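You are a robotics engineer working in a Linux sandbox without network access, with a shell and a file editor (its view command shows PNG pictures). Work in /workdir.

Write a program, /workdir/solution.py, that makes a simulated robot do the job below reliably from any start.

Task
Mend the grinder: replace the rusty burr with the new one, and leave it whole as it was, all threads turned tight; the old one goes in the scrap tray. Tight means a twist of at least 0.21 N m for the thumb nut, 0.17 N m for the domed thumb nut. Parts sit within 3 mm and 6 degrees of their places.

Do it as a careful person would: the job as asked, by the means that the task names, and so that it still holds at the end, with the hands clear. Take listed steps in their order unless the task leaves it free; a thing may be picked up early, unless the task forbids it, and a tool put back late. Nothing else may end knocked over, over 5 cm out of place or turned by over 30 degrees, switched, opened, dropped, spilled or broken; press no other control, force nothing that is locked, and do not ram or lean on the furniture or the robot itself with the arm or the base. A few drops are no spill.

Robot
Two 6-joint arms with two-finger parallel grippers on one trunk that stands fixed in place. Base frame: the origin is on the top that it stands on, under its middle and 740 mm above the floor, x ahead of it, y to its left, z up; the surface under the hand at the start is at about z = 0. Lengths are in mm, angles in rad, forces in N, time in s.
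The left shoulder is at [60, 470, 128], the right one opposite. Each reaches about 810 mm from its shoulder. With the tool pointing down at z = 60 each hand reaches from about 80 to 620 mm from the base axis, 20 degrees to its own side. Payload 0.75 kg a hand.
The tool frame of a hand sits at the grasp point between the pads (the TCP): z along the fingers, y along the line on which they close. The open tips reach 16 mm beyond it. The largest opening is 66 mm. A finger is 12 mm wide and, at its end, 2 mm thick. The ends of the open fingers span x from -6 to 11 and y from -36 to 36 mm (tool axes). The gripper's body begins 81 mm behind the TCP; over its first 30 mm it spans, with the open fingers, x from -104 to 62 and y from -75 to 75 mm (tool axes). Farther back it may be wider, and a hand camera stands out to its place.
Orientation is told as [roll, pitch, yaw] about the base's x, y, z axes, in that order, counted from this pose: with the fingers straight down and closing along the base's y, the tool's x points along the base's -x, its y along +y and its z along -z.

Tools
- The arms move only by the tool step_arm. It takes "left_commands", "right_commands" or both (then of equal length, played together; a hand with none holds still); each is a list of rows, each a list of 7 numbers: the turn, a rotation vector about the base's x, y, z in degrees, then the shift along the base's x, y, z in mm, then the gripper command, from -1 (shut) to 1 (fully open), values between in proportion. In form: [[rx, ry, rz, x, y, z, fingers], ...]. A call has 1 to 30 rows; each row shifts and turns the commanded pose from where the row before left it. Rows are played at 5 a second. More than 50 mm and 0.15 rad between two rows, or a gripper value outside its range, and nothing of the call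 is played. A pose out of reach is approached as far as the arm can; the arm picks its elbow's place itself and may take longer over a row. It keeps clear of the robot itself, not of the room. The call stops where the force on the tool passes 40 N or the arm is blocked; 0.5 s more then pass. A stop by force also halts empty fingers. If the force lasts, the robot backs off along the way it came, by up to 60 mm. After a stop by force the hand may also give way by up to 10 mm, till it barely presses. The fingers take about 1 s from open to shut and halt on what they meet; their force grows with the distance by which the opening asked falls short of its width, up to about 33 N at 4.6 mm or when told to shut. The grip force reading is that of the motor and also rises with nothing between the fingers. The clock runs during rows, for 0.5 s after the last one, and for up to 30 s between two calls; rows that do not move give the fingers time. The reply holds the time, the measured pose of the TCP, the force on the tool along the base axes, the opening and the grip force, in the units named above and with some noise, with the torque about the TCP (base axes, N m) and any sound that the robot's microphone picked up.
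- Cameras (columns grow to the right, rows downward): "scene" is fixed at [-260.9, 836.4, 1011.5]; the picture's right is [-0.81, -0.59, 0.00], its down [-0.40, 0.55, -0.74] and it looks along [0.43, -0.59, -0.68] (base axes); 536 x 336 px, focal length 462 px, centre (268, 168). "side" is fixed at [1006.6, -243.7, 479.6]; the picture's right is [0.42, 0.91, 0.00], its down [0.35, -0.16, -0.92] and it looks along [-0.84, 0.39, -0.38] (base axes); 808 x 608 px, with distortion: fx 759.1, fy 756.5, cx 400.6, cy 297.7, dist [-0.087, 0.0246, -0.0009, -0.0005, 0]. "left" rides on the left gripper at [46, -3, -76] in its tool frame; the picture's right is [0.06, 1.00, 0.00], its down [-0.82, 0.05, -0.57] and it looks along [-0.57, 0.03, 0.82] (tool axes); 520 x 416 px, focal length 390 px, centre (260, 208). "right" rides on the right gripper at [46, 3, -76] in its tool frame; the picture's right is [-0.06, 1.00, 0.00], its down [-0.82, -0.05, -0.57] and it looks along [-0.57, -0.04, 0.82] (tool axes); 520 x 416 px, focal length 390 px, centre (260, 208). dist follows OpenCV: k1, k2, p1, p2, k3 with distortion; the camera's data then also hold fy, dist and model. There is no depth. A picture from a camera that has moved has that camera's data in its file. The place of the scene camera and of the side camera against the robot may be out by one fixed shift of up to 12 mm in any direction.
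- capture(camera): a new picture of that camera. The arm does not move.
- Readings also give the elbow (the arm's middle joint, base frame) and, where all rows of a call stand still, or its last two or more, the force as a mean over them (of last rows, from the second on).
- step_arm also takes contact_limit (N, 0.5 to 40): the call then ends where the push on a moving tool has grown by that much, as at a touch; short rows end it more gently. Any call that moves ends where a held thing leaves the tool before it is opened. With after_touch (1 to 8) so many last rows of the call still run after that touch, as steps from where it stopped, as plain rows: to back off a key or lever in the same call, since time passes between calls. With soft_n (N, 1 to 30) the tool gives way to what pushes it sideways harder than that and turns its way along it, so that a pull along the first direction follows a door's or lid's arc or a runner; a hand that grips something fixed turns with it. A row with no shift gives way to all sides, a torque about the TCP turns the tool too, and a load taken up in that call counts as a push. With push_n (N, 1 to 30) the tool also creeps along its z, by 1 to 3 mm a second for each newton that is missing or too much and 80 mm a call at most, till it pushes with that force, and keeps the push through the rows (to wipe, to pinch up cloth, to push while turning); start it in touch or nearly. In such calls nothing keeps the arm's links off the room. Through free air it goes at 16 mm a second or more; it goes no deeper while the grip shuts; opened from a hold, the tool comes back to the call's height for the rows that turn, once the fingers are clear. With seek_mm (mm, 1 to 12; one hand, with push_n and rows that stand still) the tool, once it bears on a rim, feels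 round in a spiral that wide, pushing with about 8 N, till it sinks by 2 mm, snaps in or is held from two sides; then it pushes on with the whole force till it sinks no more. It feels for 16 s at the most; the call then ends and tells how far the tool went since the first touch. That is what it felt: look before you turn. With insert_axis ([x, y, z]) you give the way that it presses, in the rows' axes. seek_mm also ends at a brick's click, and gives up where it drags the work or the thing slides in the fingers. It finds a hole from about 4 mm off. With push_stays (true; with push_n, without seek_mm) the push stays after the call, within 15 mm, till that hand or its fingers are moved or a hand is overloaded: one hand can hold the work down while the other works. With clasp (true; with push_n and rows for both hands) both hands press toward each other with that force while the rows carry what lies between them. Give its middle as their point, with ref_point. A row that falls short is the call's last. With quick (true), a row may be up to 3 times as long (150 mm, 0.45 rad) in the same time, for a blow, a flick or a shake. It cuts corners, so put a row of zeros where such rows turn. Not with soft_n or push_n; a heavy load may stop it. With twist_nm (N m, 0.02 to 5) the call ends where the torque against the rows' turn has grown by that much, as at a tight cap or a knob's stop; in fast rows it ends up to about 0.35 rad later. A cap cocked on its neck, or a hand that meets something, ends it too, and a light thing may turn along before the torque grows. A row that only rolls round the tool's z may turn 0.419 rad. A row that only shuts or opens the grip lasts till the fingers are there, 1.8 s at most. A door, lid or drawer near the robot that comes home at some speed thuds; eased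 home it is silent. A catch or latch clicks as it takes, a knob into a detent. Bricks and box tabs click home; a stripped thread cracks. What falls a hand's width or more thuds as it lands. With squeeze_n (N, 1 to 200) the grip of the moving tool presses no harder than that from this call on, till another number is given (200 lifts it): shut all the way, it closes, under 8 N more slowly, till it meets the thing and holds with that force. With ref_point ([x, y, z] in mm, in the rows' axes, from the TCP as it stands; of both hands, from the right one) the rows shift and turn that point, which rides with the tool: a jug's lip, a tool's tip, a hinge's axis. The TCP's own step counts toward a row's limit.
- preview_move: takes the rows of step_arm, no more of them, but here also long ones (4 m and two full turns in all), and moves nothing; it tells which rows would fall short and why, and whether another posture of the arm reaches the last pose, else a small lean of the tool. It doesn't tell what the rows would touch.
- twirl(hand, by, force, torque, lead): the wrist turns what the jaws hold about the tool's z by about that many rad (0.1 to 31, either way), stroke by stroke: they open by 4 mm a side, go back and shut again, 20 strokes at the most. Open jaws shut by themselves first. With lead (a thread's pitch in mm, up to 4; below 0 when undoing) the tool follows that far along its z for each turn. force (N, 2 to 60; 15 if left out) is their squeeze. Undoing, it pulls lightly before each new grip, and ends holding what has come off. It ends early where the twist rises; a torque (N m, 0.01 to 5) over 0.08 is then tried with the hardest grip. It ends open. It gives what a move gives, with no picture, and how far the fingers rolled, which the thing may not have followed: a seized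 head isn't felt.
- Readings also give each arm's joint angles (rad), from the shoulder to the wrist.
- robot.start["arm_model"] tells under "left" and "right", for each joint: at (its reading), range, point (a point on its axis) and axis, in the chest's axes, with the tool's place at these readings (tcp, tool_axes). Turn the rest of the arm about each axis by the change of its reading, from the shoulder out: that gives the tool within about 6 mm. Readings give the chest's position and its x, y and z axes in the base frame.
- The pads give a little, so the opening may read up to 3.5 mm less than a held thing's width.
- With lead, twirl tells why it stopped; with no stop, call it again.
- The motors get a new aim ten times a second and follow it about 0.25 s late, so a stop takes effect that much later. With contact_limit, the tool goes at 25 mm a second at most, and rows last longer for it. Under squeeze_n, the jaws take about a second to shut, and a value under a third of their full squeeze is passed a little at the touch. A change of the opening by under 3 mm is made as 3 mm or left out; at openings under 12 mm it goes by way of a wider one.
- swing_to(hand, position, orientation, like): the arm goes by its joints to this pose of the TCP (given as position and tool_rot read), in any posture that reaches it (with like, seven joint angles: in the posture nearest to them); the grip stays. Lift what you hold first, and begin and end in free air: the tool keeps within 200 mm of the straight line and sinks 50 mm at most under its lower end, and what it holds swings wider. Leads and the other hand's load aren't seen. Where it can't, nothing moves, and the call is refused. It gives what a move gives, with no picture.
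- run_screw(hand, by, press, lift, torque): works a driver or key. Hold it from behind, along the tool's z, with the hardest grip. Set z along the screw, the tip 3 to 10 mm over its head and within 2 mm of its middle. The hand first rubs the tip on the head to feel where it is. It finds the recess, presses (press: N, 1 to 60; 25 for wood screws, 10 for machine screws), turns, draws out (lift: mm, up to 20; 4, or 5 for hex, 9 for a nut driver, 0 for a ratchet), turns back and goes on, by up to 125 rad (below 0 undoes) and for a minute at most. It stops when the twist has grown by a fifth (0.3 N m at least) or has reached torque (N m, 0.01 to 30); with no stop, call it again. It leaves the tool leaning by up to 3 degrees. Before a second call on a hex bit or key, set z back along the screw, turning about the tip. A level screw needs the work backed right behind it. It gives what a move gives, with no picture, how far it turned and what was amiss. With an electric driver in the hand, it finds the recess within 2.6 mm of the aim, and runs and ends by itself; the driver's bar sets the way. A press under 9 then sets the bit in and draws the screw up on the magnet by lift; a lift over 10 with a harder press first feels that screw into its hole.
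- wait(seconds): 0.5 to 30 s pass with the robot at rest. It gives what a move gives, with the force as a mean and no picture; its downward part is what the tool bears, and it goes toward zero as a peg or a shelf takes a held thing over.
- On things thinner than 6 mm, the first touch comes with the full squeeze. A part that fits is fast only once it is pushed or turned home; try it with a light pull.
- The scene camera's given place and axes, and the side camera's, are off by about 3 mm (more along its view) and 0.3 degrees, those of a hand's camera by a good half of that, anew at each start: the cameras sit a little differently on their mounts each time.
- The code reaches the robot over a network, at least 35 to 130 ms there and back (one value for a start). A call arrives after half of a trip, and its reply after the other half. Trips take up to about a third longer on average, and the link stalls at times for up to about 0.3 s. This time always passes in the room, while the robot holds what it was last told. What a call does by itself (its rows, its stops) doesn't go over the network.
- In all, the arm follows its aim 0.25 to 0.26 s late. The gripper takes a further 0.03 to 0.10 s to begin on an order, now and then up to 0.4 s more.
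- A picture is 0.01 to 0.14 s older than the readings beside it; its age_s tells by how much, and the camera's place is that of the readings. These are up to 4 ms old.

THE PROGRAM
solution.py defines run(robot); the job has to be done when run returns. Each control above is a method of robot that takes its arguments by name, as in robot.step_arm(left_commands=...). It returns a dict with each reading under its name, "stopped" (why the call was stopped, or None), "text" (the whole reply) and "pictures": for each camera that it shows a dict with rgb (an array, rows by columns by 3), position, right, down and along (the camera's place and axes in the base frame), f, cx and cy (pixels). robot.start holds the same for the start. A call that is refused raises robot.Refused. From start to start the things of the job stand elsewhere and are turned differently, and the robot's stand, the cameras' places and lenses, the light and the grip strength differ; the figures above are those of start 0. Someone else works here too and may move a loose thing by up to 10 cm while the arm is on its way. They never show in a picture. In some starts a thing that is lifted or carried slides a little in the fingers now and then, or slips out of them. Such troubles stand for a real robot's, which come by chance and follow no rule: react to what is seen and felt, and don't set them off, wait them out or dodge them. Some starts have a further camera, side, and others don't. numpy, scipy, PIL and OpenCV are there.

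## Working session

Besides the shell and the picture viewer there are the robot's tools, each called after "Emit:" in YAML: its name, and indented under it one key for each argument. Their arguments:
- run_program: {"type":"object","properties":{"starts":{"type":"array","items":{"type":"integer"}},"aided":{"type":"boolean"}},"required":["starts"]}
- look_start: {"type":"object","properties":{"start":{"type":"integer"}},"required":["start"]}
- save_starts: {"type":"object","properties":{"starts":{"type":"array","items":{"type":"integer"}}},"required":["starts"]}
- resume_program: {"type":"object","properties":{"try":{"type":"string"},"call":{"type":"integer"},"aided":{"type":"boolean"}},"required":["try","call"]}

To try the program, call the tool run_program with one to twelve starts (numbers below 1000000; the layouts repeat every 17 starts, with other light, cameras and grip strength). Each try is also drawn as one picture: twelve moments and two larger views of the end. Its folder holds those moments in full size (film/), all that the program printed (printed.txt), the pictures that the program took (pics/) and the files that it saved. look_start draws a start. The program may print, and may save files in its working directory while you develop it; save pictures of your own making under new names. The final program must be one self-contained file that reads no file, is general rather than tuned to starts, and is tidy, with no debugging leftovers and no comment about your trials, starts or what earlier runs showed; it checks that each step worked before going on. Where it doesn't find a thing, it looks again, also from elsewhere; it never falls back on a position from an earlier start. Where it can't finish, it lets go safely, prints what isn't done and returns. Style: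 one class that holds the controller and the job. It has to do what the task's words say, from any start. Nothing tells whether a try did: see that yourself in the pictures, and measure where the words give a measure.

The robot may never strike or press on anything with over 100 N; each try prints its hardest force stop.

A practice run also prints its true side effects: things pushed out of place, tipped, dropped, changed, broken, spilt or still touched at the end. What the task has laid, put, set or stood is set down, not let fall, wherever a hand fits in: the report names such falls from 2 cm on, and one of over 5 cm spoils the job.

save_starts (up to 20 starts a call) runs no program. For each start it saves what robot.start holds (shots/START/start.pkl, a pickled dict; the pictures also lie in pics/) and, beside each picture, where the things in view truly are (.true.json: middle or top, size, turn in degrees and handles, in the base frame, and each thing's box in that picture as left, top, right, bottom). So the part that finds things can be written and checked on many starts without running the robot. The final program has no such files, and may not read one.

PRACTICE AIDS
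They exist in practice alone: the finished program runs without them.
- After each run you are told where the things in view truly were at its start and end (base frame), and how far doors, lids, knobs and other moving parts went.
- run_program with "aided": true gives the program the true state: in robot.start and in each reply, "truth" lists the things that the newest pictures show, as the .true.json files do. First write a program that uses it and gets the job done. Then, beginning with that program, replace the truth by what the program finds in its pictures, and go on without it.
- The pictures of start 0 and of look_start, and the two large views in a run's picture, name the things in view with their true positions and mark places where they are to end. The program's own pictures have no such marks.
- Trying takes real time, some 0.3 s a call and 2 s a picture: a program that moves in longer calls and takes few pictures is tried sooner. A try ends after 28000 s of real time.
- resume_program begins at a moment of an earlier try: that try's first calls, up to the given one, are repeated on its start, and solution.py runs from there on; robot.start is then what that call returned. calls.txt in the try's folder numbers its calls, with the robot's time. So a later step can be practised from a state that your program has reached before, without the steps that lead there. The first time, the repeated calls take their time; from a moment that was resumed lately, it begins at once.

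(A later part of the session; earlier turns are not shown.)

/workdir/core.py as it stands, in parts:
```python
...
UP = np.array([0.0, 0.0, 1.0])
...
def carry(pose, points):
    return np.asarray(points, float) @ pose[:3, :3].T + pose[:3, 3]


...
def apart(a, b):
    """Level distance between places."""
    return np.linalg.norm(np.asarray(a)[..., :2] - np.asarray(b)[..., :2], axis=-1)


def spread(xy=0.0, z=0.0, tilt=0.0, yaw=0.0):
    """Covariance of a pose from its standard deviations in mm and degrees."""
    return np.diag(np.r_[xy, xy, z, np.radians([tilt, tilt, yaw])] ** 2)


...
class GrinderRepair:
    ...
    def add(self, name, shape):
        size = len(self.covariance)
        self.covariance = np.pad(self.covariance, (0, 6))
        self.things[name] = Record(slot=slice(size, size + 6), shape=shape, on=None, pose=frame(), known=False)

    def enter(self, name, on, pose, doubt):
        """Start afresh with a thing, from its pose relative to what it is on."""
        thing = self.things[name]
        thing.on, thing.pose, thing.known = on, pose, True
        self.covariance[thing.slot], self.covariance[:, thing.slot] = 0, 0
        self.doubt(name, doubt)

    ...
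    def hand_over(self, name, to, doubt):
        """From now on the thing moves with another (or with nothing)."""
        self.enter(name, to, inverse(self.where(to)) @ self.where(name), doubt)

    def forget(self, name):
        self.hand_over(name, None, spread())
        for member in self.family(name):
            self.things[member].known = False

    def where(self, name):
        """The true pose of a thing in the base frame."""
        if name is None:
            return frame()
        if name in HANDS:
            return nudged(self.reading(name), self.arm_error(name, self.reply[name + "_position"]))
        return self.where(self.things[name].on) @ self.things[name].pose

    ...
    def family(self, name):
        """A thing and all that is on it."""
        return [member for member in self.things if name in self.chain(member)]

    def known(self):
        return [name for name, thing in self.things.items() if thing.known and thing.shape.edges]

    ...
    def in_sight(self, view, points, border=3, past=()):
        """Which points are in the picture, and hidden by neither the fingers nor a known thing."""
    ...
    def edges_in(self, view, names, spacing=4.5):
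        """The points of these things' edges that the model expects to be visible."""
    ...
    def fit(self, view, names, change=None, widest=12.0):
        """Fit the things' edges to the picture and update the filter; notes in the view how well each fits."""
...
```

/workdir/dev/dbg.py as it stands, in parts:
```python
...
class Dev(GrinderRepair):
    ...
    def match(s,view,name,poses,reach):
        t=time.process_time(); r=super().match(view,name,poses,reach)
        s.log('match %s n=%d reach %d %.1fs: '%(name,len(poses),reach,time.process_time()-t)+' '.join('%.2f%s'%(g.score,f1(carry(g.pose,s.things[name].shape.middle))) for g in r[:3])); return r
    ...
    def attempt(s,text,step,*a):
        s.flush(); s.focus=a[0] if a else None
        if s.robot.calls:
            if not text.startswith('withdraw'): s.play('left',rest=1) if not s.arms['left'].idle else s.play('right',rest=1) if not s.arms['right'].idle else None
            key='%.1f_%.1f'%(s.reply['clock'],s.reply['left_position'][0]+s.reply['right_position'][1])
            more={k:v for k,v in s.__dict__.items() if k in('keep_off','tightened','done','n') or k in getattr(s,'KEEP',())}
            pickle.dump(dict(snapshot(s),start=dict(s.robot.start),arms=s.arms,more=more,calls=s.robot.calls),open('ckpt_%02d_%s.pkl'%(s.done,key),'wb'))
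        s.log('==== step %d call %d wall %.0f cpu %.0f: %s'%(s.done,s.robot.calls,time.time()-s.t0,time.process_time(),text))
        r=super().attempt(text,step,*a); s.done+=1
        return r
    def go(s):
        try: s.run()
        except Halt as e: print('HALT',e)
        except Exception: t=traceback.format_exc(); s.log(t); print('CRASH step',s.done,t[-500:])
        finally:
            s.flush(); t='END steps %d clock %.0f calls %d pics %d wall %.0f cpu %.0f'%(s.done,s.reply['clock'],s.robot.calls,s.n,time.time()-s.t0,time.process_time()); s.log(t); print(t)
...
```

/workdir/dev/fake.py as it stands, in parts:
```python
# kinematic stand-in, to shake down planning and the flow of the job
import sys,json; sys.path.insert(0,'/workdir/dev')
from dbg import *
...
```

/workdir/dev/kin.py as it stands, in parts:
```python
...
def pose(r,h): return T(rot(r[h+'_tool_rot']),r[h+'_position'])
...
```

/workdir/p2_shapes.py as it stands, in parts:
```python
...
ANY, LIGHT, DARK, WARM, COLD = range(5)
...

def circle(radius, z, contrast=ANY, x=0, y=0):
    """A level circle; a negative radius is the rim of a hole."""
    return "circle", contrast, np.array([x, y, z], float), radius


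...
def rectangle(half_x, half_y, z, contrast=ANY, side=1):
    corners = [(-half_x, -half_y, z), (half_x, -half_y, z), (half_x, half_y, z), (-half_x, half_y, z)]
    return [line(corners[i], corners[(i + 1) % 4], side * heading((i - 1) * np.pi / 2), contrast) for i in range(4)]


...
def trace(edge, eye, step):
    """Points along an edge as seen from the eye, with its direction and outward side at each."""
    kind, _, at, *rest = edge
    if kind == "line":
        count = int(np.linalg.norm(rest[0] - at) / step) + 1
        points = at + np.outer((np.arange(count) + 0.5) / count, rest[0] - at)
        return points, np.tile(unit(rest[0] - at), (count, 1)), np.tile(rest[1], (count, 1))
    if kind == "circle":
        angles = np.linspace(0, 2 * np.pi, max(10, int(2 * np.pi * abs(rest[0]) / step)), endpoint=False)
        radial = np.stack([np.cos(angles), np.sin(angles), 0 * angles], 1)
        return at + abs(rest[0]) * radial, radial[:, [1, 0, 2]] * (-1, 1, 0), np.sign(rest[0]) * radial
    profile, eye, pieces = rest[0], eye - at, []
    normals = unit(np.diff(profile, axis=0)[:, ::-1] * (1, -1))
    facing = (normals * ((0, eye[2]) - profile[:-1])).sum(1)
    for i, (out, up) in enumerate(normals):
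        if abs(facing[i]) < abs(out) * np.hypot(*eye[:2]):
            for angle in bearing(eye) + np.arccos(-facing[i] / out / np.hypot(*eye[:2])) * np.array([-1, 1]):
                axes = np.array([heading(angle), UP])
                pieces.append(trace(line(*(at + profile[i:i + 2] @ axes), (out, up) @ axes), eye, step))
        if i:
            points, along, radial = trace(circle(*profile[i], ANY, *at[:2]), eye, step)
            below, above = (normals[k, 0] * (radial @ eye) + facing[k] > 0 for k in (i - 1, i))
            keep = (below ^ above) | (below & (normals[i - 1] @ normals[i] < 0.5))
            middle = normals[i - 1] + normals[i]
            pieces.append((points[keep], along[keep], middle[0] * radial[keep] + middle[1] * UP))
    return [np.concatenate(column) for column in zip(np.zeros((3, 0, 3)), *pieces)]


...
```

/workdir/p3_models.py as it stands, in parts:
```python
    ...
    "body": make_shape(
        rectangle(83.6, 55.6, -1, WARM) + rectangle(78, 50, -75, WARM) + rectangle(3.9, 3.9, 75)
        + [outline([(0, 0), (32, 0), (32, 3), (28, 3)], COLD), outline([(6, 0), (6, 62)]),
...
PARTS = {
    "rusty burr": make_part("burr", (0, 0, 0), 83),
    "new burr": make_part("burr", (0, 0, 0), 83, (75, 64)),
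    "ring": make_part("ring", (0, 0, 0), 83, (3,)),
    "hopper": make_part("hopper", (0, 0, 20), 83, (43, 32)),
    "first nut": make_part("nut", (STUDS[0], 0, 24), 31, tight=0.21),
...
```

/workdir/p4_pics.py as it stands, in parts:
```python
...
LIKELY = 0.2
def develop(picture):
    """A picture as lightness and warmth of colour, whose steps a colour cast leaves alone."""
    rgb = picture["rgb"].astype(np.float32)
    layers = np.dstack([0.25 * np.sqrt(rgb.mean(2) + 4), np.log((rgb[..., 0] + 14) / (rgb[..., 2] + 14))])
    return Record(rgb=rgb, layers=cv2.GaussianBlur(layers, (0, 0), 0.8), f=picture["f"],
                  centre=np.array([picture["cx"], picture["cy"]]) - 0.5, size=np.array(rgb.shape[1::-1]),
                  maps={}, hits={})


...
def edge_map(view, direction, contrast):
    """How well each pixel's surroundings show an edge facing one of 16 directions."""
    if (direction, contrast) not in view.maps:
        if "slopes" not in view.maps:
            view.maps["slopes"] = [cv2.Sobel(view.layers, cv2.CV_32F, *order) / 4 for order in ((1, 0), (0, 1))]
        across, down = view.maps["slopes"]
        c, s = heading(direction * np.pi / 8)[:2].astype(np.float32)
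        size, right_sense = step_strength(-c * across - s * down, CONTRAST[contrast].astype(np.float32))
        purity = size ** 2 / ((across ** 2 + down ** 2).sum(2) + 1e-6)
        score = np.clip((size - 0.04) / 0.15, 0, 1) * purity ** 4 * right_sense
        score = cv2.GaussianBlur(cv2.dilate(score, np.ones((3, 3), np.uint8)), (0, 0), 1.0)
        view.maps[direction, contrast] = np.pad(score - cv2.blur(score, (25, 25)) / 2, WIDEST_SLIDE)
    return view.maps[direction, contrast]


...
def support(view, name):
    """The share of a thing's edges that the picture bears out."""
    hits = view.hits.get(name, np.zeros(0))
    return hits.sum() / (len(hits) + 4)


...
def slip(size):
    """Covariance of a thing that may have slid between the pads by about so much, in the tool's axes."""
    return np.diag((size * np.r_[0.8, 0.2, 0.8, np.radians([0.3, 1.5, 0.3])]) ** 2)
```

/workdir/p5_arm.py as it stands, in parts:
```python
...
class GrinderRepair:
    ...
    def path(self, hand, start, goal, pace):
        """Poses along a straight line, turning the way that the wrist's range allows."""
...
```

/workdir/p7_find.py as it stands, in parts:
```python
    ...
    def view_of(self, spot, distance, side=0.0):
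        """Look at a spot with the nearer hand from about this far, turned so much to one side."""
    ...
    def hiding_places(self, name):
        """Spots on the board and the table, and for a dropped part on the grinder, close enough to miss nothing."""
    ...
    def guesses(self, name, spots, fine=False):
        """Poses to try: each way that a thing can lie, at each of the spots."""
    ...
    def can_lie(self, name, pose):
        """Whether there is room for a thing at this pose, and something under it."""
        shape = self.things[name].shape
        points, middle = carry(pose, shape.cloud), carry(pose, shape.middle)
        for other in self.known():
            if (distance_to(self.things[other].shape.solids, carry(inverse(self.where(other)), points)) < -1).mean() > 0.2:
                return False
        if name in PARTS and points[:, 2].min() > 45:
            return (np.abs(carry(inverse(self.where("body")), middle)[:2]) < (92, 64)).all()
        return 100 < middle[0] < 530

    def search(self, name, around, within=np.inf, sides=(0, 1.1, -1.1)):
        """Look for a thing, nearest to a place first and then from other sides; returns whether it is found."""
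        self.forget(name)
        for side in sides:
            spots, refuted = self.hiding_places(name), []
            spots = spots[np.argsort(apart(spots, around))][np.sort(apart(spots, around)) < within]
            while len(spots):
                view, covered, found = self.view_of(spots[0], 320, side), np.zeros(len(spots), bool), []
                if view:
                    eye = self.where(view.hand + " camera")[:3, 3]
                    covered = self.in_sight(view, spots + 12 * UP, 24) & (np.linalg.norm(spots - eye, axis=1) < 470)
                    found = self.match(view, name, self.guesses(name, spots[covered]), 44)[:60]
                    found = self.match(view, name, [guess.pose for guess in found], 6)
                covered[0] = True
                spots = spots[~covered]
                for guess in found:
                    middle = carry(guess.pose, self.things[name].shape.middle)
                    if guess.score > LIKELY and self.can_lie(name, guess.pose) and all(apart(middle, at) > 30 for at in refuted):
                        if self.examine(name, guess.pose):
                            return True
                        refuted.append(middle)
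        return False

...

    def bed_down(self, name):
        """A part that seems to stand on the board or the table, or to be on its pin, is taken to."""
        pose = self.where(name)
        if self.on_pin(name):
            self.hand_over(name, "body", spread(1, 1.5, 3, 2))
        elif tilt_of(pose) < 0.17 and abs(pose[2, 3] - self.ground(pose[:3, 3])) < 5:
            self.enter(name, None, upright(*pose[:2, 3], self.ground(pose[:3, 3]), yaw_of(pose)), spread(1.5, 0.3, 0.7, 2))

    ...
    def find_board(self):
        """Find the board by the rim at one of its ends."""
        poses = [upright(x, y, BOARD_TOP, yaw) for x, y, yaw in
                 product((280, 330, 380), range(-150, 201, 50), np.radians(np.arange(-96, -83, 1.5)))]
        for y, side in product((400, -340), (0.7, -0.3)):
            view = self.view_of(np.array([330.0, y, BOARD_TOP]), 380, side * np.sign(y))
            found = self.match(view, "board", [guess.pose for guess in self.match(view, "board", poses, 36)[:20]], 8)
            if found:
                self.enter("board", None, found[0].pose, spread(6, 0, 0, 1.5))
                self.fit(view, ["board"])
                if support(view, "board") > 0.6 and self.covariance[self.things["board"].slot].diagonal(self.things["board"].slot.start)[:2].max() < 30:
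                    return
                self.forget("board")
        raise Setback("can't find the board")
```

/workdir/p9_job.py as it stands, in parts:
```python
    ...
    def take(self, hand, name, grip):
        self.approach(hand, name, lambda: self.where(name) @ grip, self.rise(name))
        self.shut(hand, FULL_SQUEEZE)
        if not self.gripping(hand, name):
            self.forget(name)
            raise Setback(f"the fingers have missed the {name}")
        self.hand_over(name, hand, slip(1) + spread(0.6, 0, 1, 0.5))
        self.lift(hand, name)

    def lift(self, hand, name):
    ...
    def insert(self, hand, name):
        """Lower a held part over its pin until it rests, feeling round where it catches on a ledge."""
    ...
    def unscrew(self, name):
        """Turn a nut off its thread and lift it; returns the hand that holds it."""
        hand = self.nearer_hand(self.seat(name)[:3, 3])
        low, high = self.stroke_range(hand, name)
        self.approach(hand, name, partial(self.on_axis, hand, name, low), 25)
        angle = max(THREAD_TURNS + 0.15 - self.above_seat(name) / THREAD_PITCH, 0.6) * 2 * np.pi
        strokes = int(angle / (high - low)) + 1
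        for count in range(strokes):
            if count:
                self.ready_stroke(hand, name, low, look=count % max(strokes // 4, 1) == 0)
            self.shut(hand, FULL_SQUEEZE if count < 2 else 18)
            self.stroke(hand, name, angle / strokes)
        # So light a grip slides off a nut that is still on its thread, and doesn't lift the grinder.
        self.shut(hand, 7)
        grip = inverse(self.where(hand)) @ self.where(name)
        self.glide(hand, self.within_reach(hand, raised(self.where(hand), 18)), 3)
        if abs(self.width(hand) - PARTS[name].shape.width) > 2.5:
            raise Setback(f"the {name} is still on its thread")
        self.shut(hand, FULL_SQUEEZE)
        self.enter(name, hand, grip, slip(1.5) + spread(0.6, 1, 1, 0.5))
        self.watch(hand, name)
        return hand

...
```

View /workdir/v/a.png

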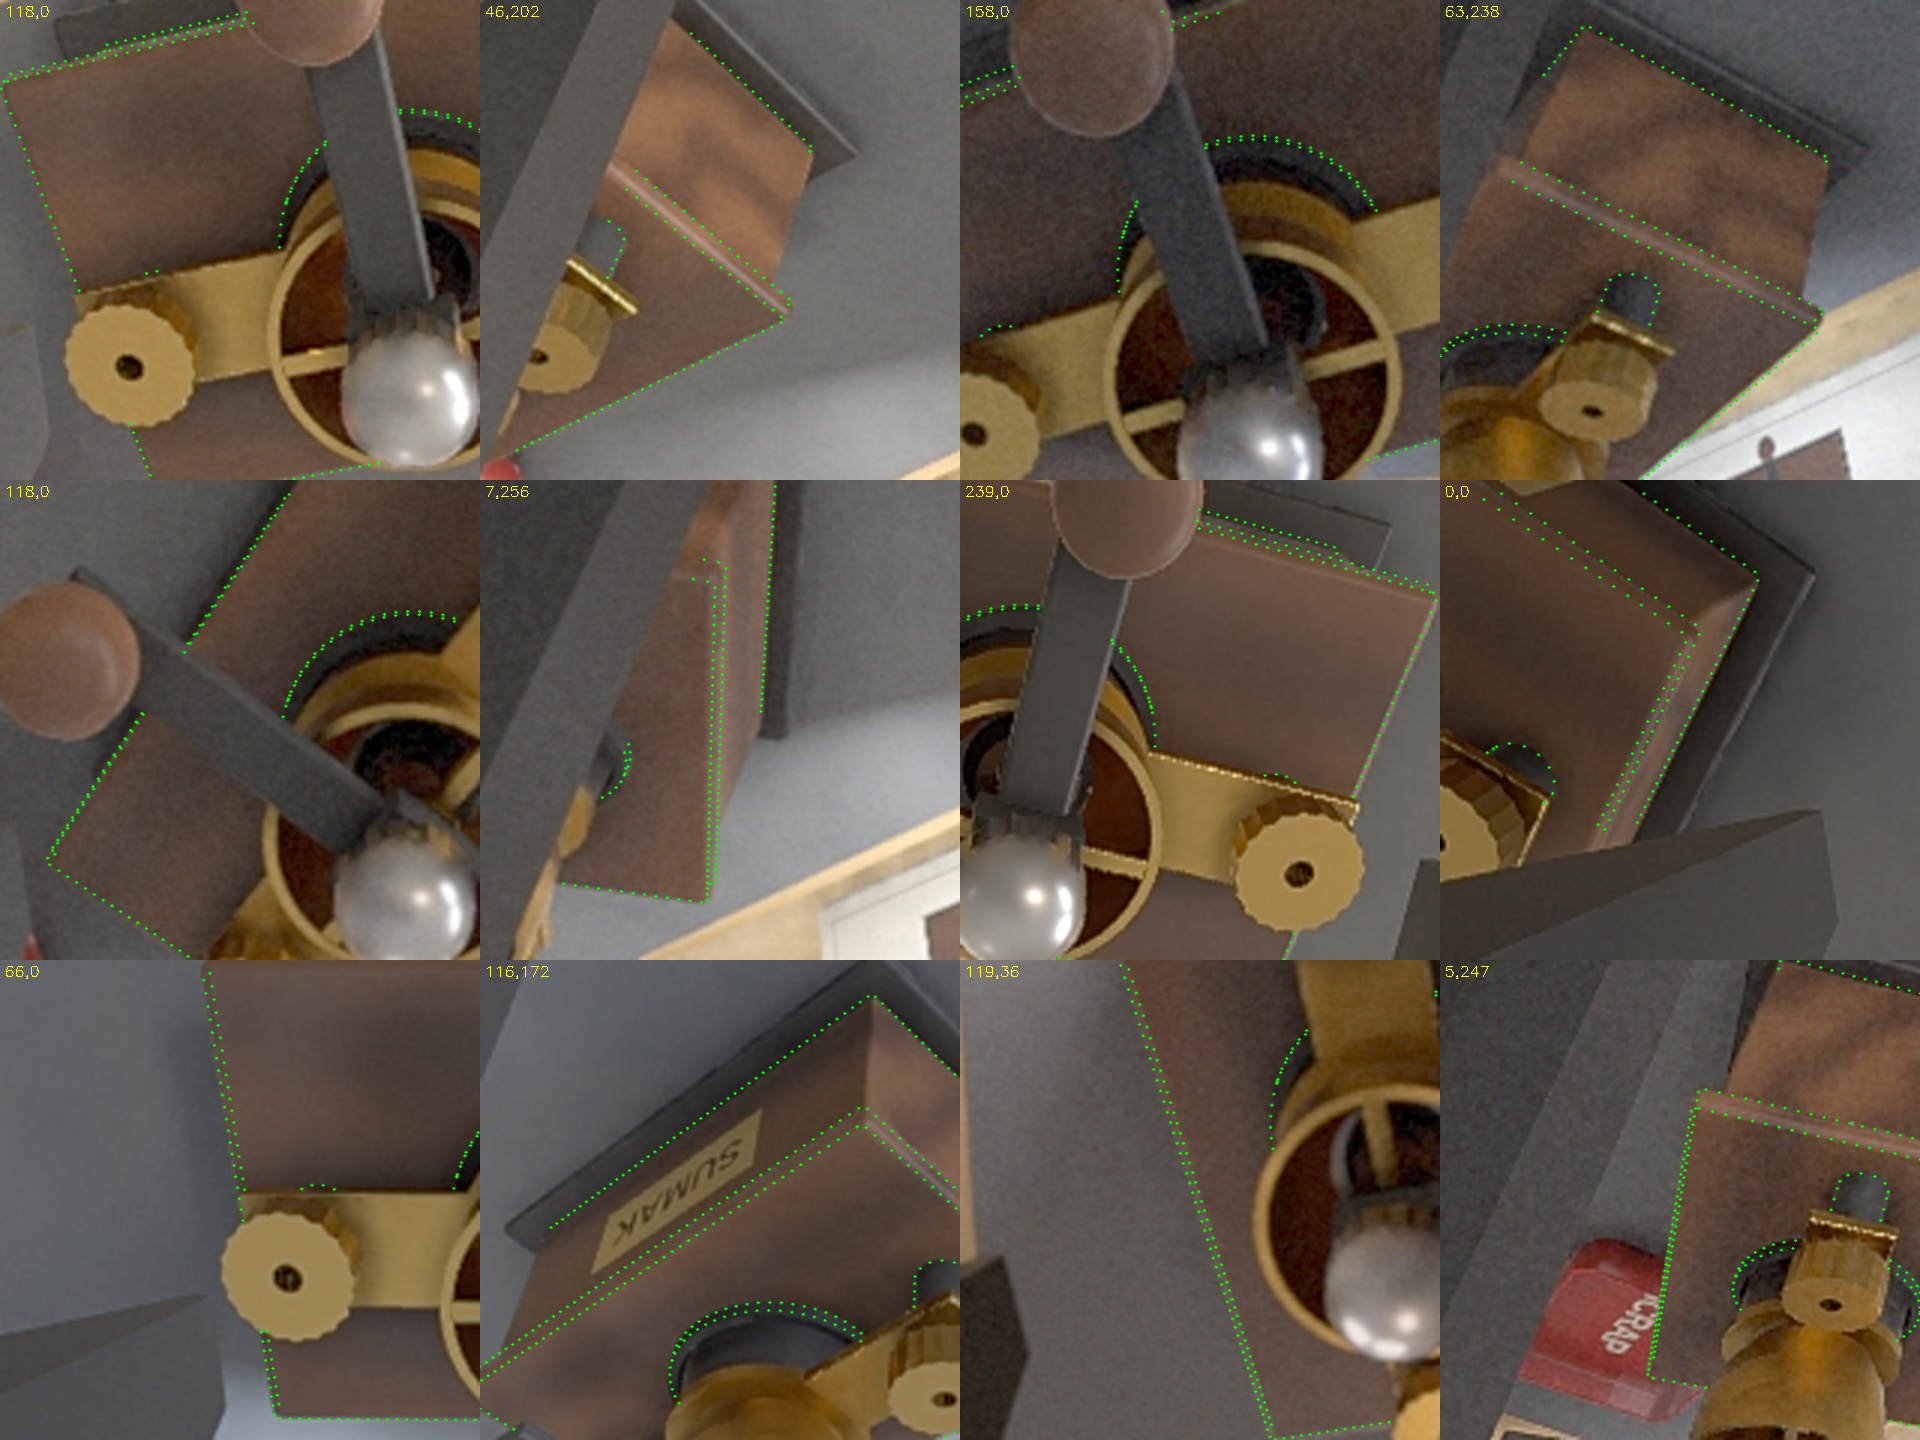

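```bash
cd /workdir && cat > dev/ed.py <<'E'
def sub(f,a,b,n=1):
    f='/workdir/'+f; s=open(f).read(); assert s.count(a)>=1,(f,a); assert n==0 or s.count(a)==1,('many',f,a); open(f,'w').write(s.replace(a,b))
def between(f,a,b,new):
    f='/workdir/'+f; s=open(f).read(); i=s.index(a); k=s.index(b,i+1) if b else len(s); open(f,'w').write(s[:i]+new+s[k:])
E
python3 - <<'E'
import sys; sys.path.insert(0,'/workdir/dev')
from ed import *
sub('p2_shapes.py','''def circle(radius''','''def skylines(lines):
    """Level lines that show only where the face below them is turned away."""
    return [("skyline", *edge[1:]) for edge in lines]


def circle(radius''')
sub('p2_shapes.py','''    if kind == "line":
''','''    if kind == "skyline" and (eye - at) @ rest[1] > 0.05 * eye[2]:
        return np.zeros((3, 0, 3))
    if kind in ("line", "skyline"):
''')
sub('p3_models.py','rectangle(83.6, 55.6, -1, WARM) +','skylines(rectangle(83.6, 55.6, -1)) +')
sub('p4_pics.py','maps={}, hits={})','maps={}, hits={}, unexplained=np.ones(rgb.shape[:2], np.float32))')
sub('p4_pics.py','* purity ** 4 * right_sense','* purity ** 4 * right_sense * view.unexplained')
between('p7_find.py','    def search(','    def bed_down','''    def likely_poses(self, view, name, spots, fine=False):
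        """Where a thing could be near these spots, going by the edges that no known thing accounts for; best first."""
        for u, v in self.edges_in(view, self.known(), 2).pixels if self.known() else ():
            cv2.circle(view.unexplained, (round(u), round(v)), 2, 0, -1)
        view.maps = {}
        found = self.match(view, name, self.guesses(name, spots, fine), 44)
        found = self.match(view, name, [guess.pose for guess in found[:60]], 6)
        return [guess for guess in found if guess.score > LIKELY and self.can_lie(name, guess.pose)]

    def search(self, name, around, within=np.inf, sides=(0, 1.1, -1.1)):
        """Look for a thing, nearest to a place first and then from other sides; returns whether it is found."""
        self.forget(name)
        for side in sides:
            spots, refuted = self.hiding_places(name), []
            spots = spots[np.argsort(apart(spots, around))][np.sort(apart(spots, around)) < within]
            while len(spots):
                view, covered, found = self.view_of(spots[0], 320, side), np.zeros(len(spots), bool), []
                if view:
                    eye = self.where(view.hand + " camera")[:3, 3]
                    covered = self.in_sight(view, spots + 12 * UP, 30) & (np.linalg.norm(spots - eye, axis=1) < 450)
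                    found = self.likely_poses(view, name, spots[covered])
                covered[0] = True
                spots, most = spots[~covered], len(refuted) + 3
                for guess in found:
                    middle = carry(guess.pose, self.things[name].shape.middle)
                    if (side or guess.score > LIKELY + 0.07) and len(refuted) < most and all(apart(middle, at) > 30 for at in refuted):
                        if self.examine(name, guess.pose):
                            return True
                        refuted.append(middle)
        return False

    def examine(self, name, pose):
        """Look at a guess closely from three sides; if it holds, the thing is known from then on."""
        shape = self.things[name].shape
        middle, distance = carry(pose, shape.middle), 160 + shape.size
        view = self.view_of(middle, distance)
        foot = np.append(middle[:2], carry(pose, shape.cloud)[:, 2].min() - 0.3 if name in PARTS else pose[2, 3])
        found = self.likely_poses(view, name, [foot], fine=True) if view else []
        if not found:
            return False
        self.enter(name, None, found[0].pose, spread(4, 5, 9, 6) if name in PARTS else spread(4, 0, 0, 4))
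        for member in self.family(name):
            self.things[member].known = True
        self.fit(view, self.family(name), widest=6)
        views = [view] + [self.view_of(self.middle(name), distance, side) for side in (0.9, -0.9)]
        hits = np.concatenate([view.hits.get(member, ()) for view in views if view for member in self.family(name)])
        if hits.sum() < 0.55 * (len(hits) + 10) or not self.can_lie(name, self.where(name)):
            self.forget(name)
            return False
        if name in PARTS:
            self.bed_down(name)
        return True

''')
sub('p7_find.py','''        for other in self.known():
            if (distance_to''','''        for other in set(self.known()) - set(self.family(name)):
            if (distance_to''')
between('p7_find.py','                if support(view, "board")','                self.forget("board")','''                slot = self.things["board"].slot
                if support(view, "board") > 0.6 and self.covariance[slot, slot].diagonal()[:2].max() < 5.5 ** 2:
                    return
''')
sub('p9_job.py','''        self.hand_over(name, hand, slip(1) + spread(0.6, 0, 1, 0.5))
''','''        self.hand_over(name, hand, slip(1) + spread(0.6, 0, 1, 0.5))
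        self.handled.add(name)
''')
sub('p9_job.py','''        strokes = int(angle / (high - low)) + 1
''','''        strokes = int(angle / (high - low)) + 1
        self.handled.add(name)
''')
sub('dev/dbg.py',"k in('keep_off','tightened','done','n')","k in('keep_off','tightened','handled','done','n')")
E
./build.sh; python3 dev/fake.py 1; cat > solution.py <<'E'
import sys; sys.path.insert(0,'/workdir/dev')
from dbg import *
def run(robot):
    Dev.limit=2000; Dev.most_setbacks=3
    Dev(robot).go()
E
```

```text
--- 1
The grinder is mended.
END steps 18 clock 1170 calls 661 pics 0 wall 24 cpu 24
looks 209 hits 9 ik 0
```

Emit:
run_program:
  starts: [0,1,2,5,11,13]
  aided: true

```text
start 0: the program ran to its end; ended at 685 s after 420 calls; force stops 0; side effects: none; picture: runs/011_start0/film.png
truly, at the start (base frame, mm): spice grinder body middle [303.0, -10.0, 92.0], turned -91.0 degrees; new burr middle [251.0, 347.0, 25.0], turned -138.0 degrees; grinding ring middle [303.0, -10.0, 100.0], turned -91.0 degrees; grinder hopper middle [303.0, -10.0, 130.0], turned -91.0 degrees; grinder crank middle [268.0, -10.0, 172.0], turned -91.0 degrees; thumb nut middle [304.0, 54.0, 122.0], turned -91.0 degrees; thumb nut middle [302.0, -74.0, 122.0], turned -91.0 degrees; domed thumb nut middle [303.0, -10.0, 176.0], turned -89.0 degrees; rusty burr middle [303.0, -10.0, 103.0], turned -91.0 degrees; sumac scrap top [336.0, -187.0, 16.0], turned -89.0 degrees; scrap tray middle [336.0, -187.0, 22.0], turned -89.0 degrees; red t-shirt middle [361.0, 608.0, 38.0], its own corners (two of the hem, then the upper outer ends) [[361.0, 534.0, 1.0], [347.0, 607.0, 1.0], [454.0, 661.0, 1.0], [276.0, 558.0, 1.0]], the middle of its top edge [370.0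, 687.0, 7.0], 19% lying open; grey work board middle [331.0, 63.0, 10.0], turned -89.0 degrees
truly, at the end (base frame, mm): spice grinder body middle [303.0, -11.0, 92.0], turned -91.0 degrees; new burr middle [251.0, 347.0, 25.0], turned -138.0 degrees; grinding ring middle [303.0, -11.0, 100.0], turned -91.0 degrees; grinder hopper middle [303.0, -11.0, 130.0], turned -91.0 degrees; grinder crank middle [195.0, -137.0, 30.0], turned 30.0 degrees; thumb nut middle [399.0, 127.0, 21.0], turned -28.0 degrees; thumb nut middle [180.0, 45.0, 21.0], turned -101.0 degrees; domed thumb nut middle [141.0, -156.0, 11.0], turned 123.0 degrees; rusty burr middle [303.0, -11.0, 103.0], turned -91.0 degrees; sumac scrap top [336.0, -187.0, 16.0], turned -89.0 degrees; grey work board middle [331.0, 62.0, 10.0], turned -89.0 degrees; scrap tray middle [336.0, -187.0, 22.0], turned -89.0 degrees; red t-shirt middle [361.0, 608.0, 38.0], its own corners (two of the hem, then the upper outer ends) [[361.0, 534.0, 1.0], [347.0, 607.0, 1.0], [454.0, 661.0, 1.0], [276.0, 558.0, 1.0]], the middle of its top edge [370.0, 687.0, 7.0], 19% lying open; leaflet middle [605.0, 95.0, 133.0], turned -90.0 degrees
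Setback (take off the domed nut): the domed nut isn't where it was
Setback (take off the first nut): the body isn't where it was
Setback (take off the first nut): the first nut has been moved
Setback (take off the hopper): the body isn't where it was
HALT setbacks
END steps 5 clock 685 calls 420 pics 77 wall 1227 cpu 48

start 1: the program ran to its end; ended at 718 s after 338 calls; force stops 0; side effects: none; picture: runs/011_start1/film.png
truly, at the start (base frame, mm): spice grinder body middle [397.0, 36.0, 92.0], turned -82.0 degrees; new burr middle [211.0, 161.0, 25.0], turned 47.0 degrees; grinding ring middle [397.0, 36.0, 100.0], turned -82.0 degrees; grinder hopper middle [397.0, 36.0, 130.0], turned -82.0 degrees; grinder crank middle [362.0, 31.0, 172.0], turned -82.0 degrees; thumb nut middle [389.0, 99.0, 122.0], turned -82.0 degrees; thumb nut middle [405.0, -28.0, 122.0], turned -82.0 degrees; domed thumb nut middle [397.0, 36.0, 176.0], turned -82.0 degrees; rusty burr middle [397.0, 36.0, 103.0], turned -82.0 degrees; sumac scrap top [335.0, -170.0, 16.0], turned -90.0 degrees; scrap tray middle [335.0, -170.0, 22.0], turned -90.0 degrees; grey work board middle [335.0, 80.0, 10.0], turned -90.0 degrees; leaflet middle [605.0, 95.0, 133.0], turned -90.0 degrees
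truly, at the end (base frame, mm): spice grinder body middle [383.0, 12.0, 92.0], turned -70.0 degrees; new burr middle [211.0, 161.0, 25.0], turned 47.0 degrees; grinding ring middle [383.0, 12.0, 100.0], turned -70.0 degrees; grinder hopper middle [383.0, 12.0, 130.0], turned -70.0 degrees; grinder crank middle [349.0, 0.0, 169.0], turned -70.0 degrees; thumb nut middle [361.0, 72.0, 122.0], turned -70.0 degrees; thumb nut middle [405.0, -48.0, 122.0], turned -70.0 degrees; domed thumb nut middle [383.0, 12.0, 180.0], turned -110.0 degrees; rusty burr middle [383.0, 11.0, 103.0], turned -76.0 degrees; sumac scrap top [335.0, -170.0, 16.0], turned -90.0 degrees; grey work board middle [335.0, 80.0, 10.0], turned -90.0 degrees; leaflet middle [605.0, 95.0, 133.0], turned -90.0 degrees; scrap tray middle [335.0, -170.0, 22.0], turned -90.0 degrees; red t-shirt middle [360.0, 608.0, 38.0], its own corners (two of the hem, then the upper outer ends) [[361.0, 534.0, 1.0], [347.0, 607.0, 1.0], [454.0, 661.0, 1.0], [276.0, 558.0, 1.0]], the middle of its top edge [370.0, 687.0, 7.0], 19% lying open
Setback (take off the domed nut): stopped in row 12 (left hand): the held thing left the tool; the commanded pose is now the measured one
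Setback (take off the domed nut): left hand out of reach, approached as far as the arm can
Setback (take off the domed nut): the domed nut isn't where it was
Setback (take off the crank): the crank isn't where it was
HALT setbacks
END steps 2 clock 718 calls 338 pics 117 wall 881 cpu 72

start 2: the program ran to its end; ended at 984 s after 592 calls; force stops 0; side effects: none; picture: runs/011_start2/film.png
truly, at the start (base frame, mm): spice grinder body middle [343.0, 104.0, 92.0], turned -133.0 degrees; new burr middle [280.0, 281.0, 25.0], turned -171.0 degrees; grinding ring middle [343.0, 104.0, 100.0], turned -133.0 degrees; grinder hopper middle [343.0, 104.0, 130.0], turned -133.0 degrees; grinder crank middle [317.0, 128.0, 172.0], turned -133.0 degrees; thumb nut middle [387.0, 151.0, 122.0], turned -133.0 degrees; thumb nut middle [299.0, 57.0, 122.0], turned -133.0 degrees; domed thumb nut middle [343.0, 104.0, 176.0], turned -133.0 degrees; rusty burr middle [343.0, 104.0, 103.0], turned -133.0 degrees; sumac scrap top [313.0, -191.0, 16.0], turned -92.0 degrees; grey work board middle [321.0, 59.0, 10.0], turned -92.0 degrees; leaflet middle [605.0, 45.0, 133.0], turned -90.0 degrees; scrap tray middle [313.0, -191.0, 22.0], turned -92.0 degrees
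truly, at the end (base frame, mm): spice grinder body middle [343.0, 104.0, 92.0], turned -134.0 degrees; new burr middle [280.0, 281.0, 25.0], turned -171.0 degrees; grinding ring middle [343.0, 104.0, 100.0], turned -134.0 degrees; grinder hopper middle [343.0, 104.0, 130.0], turned -134.0 degrees; grinder crank middle [321.0, 316.0, 30.0], turned -151.0 degrees; thumb nut middle [387.0, 150.0, 122.0], turned -134.0 degrees; thumb nut middle [271.0, 81.0, 99.0], turned 95.0 degrees; domed thumb nut middle [365.0, 61.0, 103.0], turned -126.0 degrees; sumac scrap top [313.0, -191.0, 16.0], turned -92.0 degrees; grey work board middle [321.0, 59.0, 10.0], turned -92.0 degrees; leaflet middle [605.0, 45.0, 133.0], turned -90.0 degrees; scrap tray middle [313.0, -191.0, 22.0], turned -92.0 degrees
Setback (take off the domed nut): stopped in row 11 (left hand): the held thing left the tool; the commanded pose is now the measured one
Setback (take off the second nut): stopped in row 8 (left hand): the held thing left the tool; the commanded pose is now the measured one
Setback (take off the second nut): the second nut isn't where it was
Setback (take off the second nut): the second nut isn't where it was
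HALT setbacks
END steps 3 clock 984 calls 592 pics 146 wall 1378 cpu 82

start 5: the program ran to its end; ended at 1538 s after 1260 calls; force stops 0; side effects: none; picture: runs/011_start5/film.png
truly, at the start (base frame, mm): spice grinder body middle [340.0, 92.0, 92.0], turned -95.0 degrees; new burr middle [167.0, 252.0, 19.0], turned -166.0 degrees; grinding ring middle [340.0, 92.0, 100.0], turned -95.0 degrees; grinder hopper middle [340.0, 92.0, 130.0], turned -95.0 degrees; grinder crank middle [305.0, 95.0, 172.0], turned -95.0 degrees; thumb nut middle [345.0, 156.0, 122.0], turned -95.0 degrees; thumb nut middle [335.0, 28.0, 122.0], turned -95.0 degrees; domed thumb nut middle [340.0, 92.0, 176.0], turned -93.0 degrees; rusty burr middle [340.0, 92.0, 103.0], turned -95.0 degrees; sumac scrap top [335.0, -220.0, 16.0], turned -90.0 degrees; grey work board middle [335.0, 30.0, 10.0], turned -90.0 degrees; scrap tray middle [335.0, -220.0, 22.0], turned -90.0 degrees; leaflet middle [605.0, 45.0, 133.0], turned -90.0 degrees
truly, at the end (base frame, mm): spice grinder body middle [336.0, 94.0, 92.0], turned -95.0 degrees; new burr middle [337.0, 94.0, 103.0], turned 144.0 degrees; grinding ring middle [337.0, 94.0, 100.0], turned -80.0 degrees; grinder hopper middle [337.0, 94.0, 130.0], turned -95.0 degrees; grinder crank middle [356.0, 295.0, 30.0], turned -119.0 degrees; thumb nut middle [379.0, 154.0, 103.0], turned -33.0 degrees; thumb nut middle [225.0, 185.0, 21.0], turned -127.0 degrees; domed thumb nut middle [226.0, -21.0, 23.0], turned 120.0 degrees; rusty burr middle [335.0, -219.0, 29.0], turned -134.0 degrees; sumac scrap top [335.0, -220.0, 16.0], turned -90.0 degrees; leaflet middle [605.0, 45.0, 133.0], turned -90.0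 degrees; grey work board middle [335.0, 30.0, 10.0], turned -90.0 degrees; scrap tray middle [335.0, -220.0, 22.0], turned -90.0 degrees
Setback (put on the hopper): the hopper won't go down
Setback (put on the first nut): the first nut isn't where it was
Setback (put on the first nut): no grip brings the first nut to its place
Setback (put on the first nut): no grip brings the first nut to its place
HALT setbacks
END steps 11 clock 1538 calls 1260 pics 267 wall 3274 cpu 94

start 11: the program ran to its end; ended at 1487 s after 1192 calls; force stops 0; side effects: none; picture: runs/011_start11/film.png
truly, at the start (base frame, mm): spice grinder body middle [263.0, 46.0, 92.0], turned -94.0 degrees; new burr middle [182.0, 284.0, 25.0], turned -96.0 degrees; grinding ring middle [263.0, 46.0, 100.0], turned -94.0 degrees; grinder hopper middle [263.0, 46.0, 130.0], turned -94.0 degrees; grinder crank middle [228.0, 48.0, 172.0], turned -94.0 degrees; thumb nut middle [267.0, 110.0, 122.0], turned -94.0 degrees; thumb nut middle [259.0, -18.0, 122.0], turned -94.0 degrees; domed thumb nut middle [263.0, 46.0, 176.0], turned -93.0 degrees; rusty burr middle [263.0, 46.0, 103.0], turned -94.0 degrees; sumac scrap top [335.0, -170.0, 16.0], turned -90.0 degrees; scrap tray middle [335.0, -170.0, 22.0], turned -90.0 degrees; grey work board middle [335.0, 80.0, 10.0], turned -90.0 degrees; leaflet middle [605.0, 95.0, 133.0], turned -90.0 degrees
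truly, at the end (base frame, mm): spice grinder body middle [291.0, 48.0, 95.0], turned -95.0 degrees; new burr middle [290.0, 48.0, 106.0], turned 96.0 degrees; grinding ring middle [290.0, 48.0, 103.0], turned -87.0 degrees; grinder hopper middle [415.0, 279.0, 37.0], turned -61.0 degrees; grinder crank middle [393.0, 194.0, 34.0], turned -151.0 degrees; thumb nut middle [317.0, 247.0, 9.0], turned 138.0 degrees; thumb nut middle [402.0, -62.0, 23.0], turned -10.0 degrees; domed thumb nut middle [430.0, 79.0, 26.0], turned 107.0 degrees; rusty burr middle [349.0, -161.0, 30.0], turned -108.0 degrees; sumac scrap top [351.0, -160.0, 17.0], turned -92.0 degrees; grey work board middle [360.0, 89.0, 13.0], turned -92.0 degrees; leaflet middle [616.0, 93.0, 133.0], turned -93.0 degrees; red t-shirt middle [360.0, 608.0, 38.0], its own corners (two of the hem, then the upper outer ends) [[361.0, 534.0, 1.0], [347.0, 607.0, 1.0], [454.0, 661.0, 1.0], [276.0, 558.0, 1.0]], the middle of its top edge [370.0, 687.0, 7.0], 19% lying open; scrap tray middle [351.0, -160.0, 23.0], turned -92.0 degrees
Setback (take off the second nut): stopped in row 6 (right hand): the held thing left the tool; the commanded pose is now the measured one
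Setback (put on the new burr): the new burr isn't on its seat
Setback (put on the new burr): the new burr isn't on its seat
Setback (put on the hopper): the hopper has been moved
HALT setbacks
END steps 10 clock 1487 calls 1192 pics 235 wall 4653 cpu 90

start 13: the program ran to its end; ended at 1782 s after 1443 calls; force stops 0; side effects: none; picture: runs/011_start13/film.png
truly, at the start (base frame, mm): spice grinder body middle [370.0, 167.0, 92.0], turned -99.0 degrees; new burr middle [218.0, 253.0, 25.0], turned 37.0 degrees; grinding ring middle [370.0, 167.0, 100.0], turned -99.0 degrees; grinder hopper middle [370.0, 167.0, 130.0], turned -99.0 degrees; grinder crank middle [335.0, 172.0, 172.0], turned -99.0 degrees; thumb nut middle [380.0, 230.0, 122.0], turned -99.0 degrees; thumb nut middle [360.0, 103.0, 122.0], turned -99.0 degrees; domed thumb nut middle [370.0, 167.0, 176.0], turned -99.0 degrees; rusty burr middle [370.0, 167.0, 103.0], turned -99.0 degrees; sumac scrap top [315.0, -250.0, 16.0], turned -92.0 degrees; grey work board middle [323.0, 0.0, 10.0], turned -92.0 degrees; scrap tray middle [315.0, -250.0, 22.0], turned -92.0 degrees; leaflet middle [605.0, 95.0, 133.0], turned -90.0 degrees
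truly, at the end (base frame, mm): spice grinder body middle [376.0, 193.0, 92.0], turned -100.0 degrees; new burr middle [376.0, 193.0, 103.0], turned 63.0 degrees; grinding ring middle [376.0, 193.0, 100.0], turned -26.0 degrees; grinder hopper middle [375.0, 193.0, 130.0], turned -100.0 degrees; grinder crank middle [217.0, 183.0, 24.0], turned 167.0 degrees; thumb nut middle [387.0, 256.0, 128.0], turned -166.0 degrees; thumb nut middle [345.0, -29.0, 21.0], turned -119.0 degrees; domed thumb nut middle [238.0, 77.0, 23.0], turned 75.0 degrees; rusty burr middle [318.0, -243.0, 29.0], turned -32.0 degrees; sumac scrap top [316.0, -245.0, 16.0], turned -92.0 degrees; leaflet middle [605.0, 95.0, 133.0], turned -90.0 degrees; grey work board middle [324.0, 5.0, 10.0], turned -92.0 degrees; scrap tray middle [316.0, -245.0, 22.0], turned -92.0 degrees; red t-shirt middle [360.0, 608.0, 38.0], its own corners (two of the hem, then the upper outer ends) [[361.0, 534.0, 1.0], [347.0, 607.0, 1.0], [454.0, 661.0, 1.0], [276.0, 558.0, 1.0]], the middle of its top edge [370.0, 687.0, 7.0], 19% lying open; white pastry box left front ear middle [133.0, 248.0, -168.0], turned to -0.0 degrees (shut 90.0, open 0.0); white pastry box front wall middle [135.0, 125.0, -168.0], turned to -0.0 degrees (shut 90.0, open 0.0)
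truly, parts that move: white pastry box left front ear turns from 90 (shut) to 0 (open) degrees: -0 at the start, -0 to -0 on the way, -0 at the end; white pastry box front wall turns from 90 (shut) to 0 (open) degrees: -0 at the start, -0 to -0 on the way, -0 at the end; white pastry box wall top turns from 90 (shut) to 0 (open) degrees: -0 at the start, -0 to -0 on the way, -0 at the end; white pastry box inner wall turns from 90 (shut) to 0 (open) degrees: 0 at the start, 0 to 0 on the way, 0 at the end; white pastry box right front ear turns from 90 (shut) to 0 (open) degrees: -0 at the start, -0 to -0 on the way, -0 at the end
Setback (take off the crank): the crank isn't where it was
Setback (put the rusty burr in the tray): stopped in row 6 (right hand): the held thing left the tool; the commanded pose is now the measured one
Setback (put on the ring): the ring won't go down
Setback (put on the first nut): stopped in row 9 (left hand): the held thing left the tool; the commanded pose is now the measured one
HALT setbacks
END steps 11 clock 1782 calls 1443 pics 283 wall 4116 cpu 142
```

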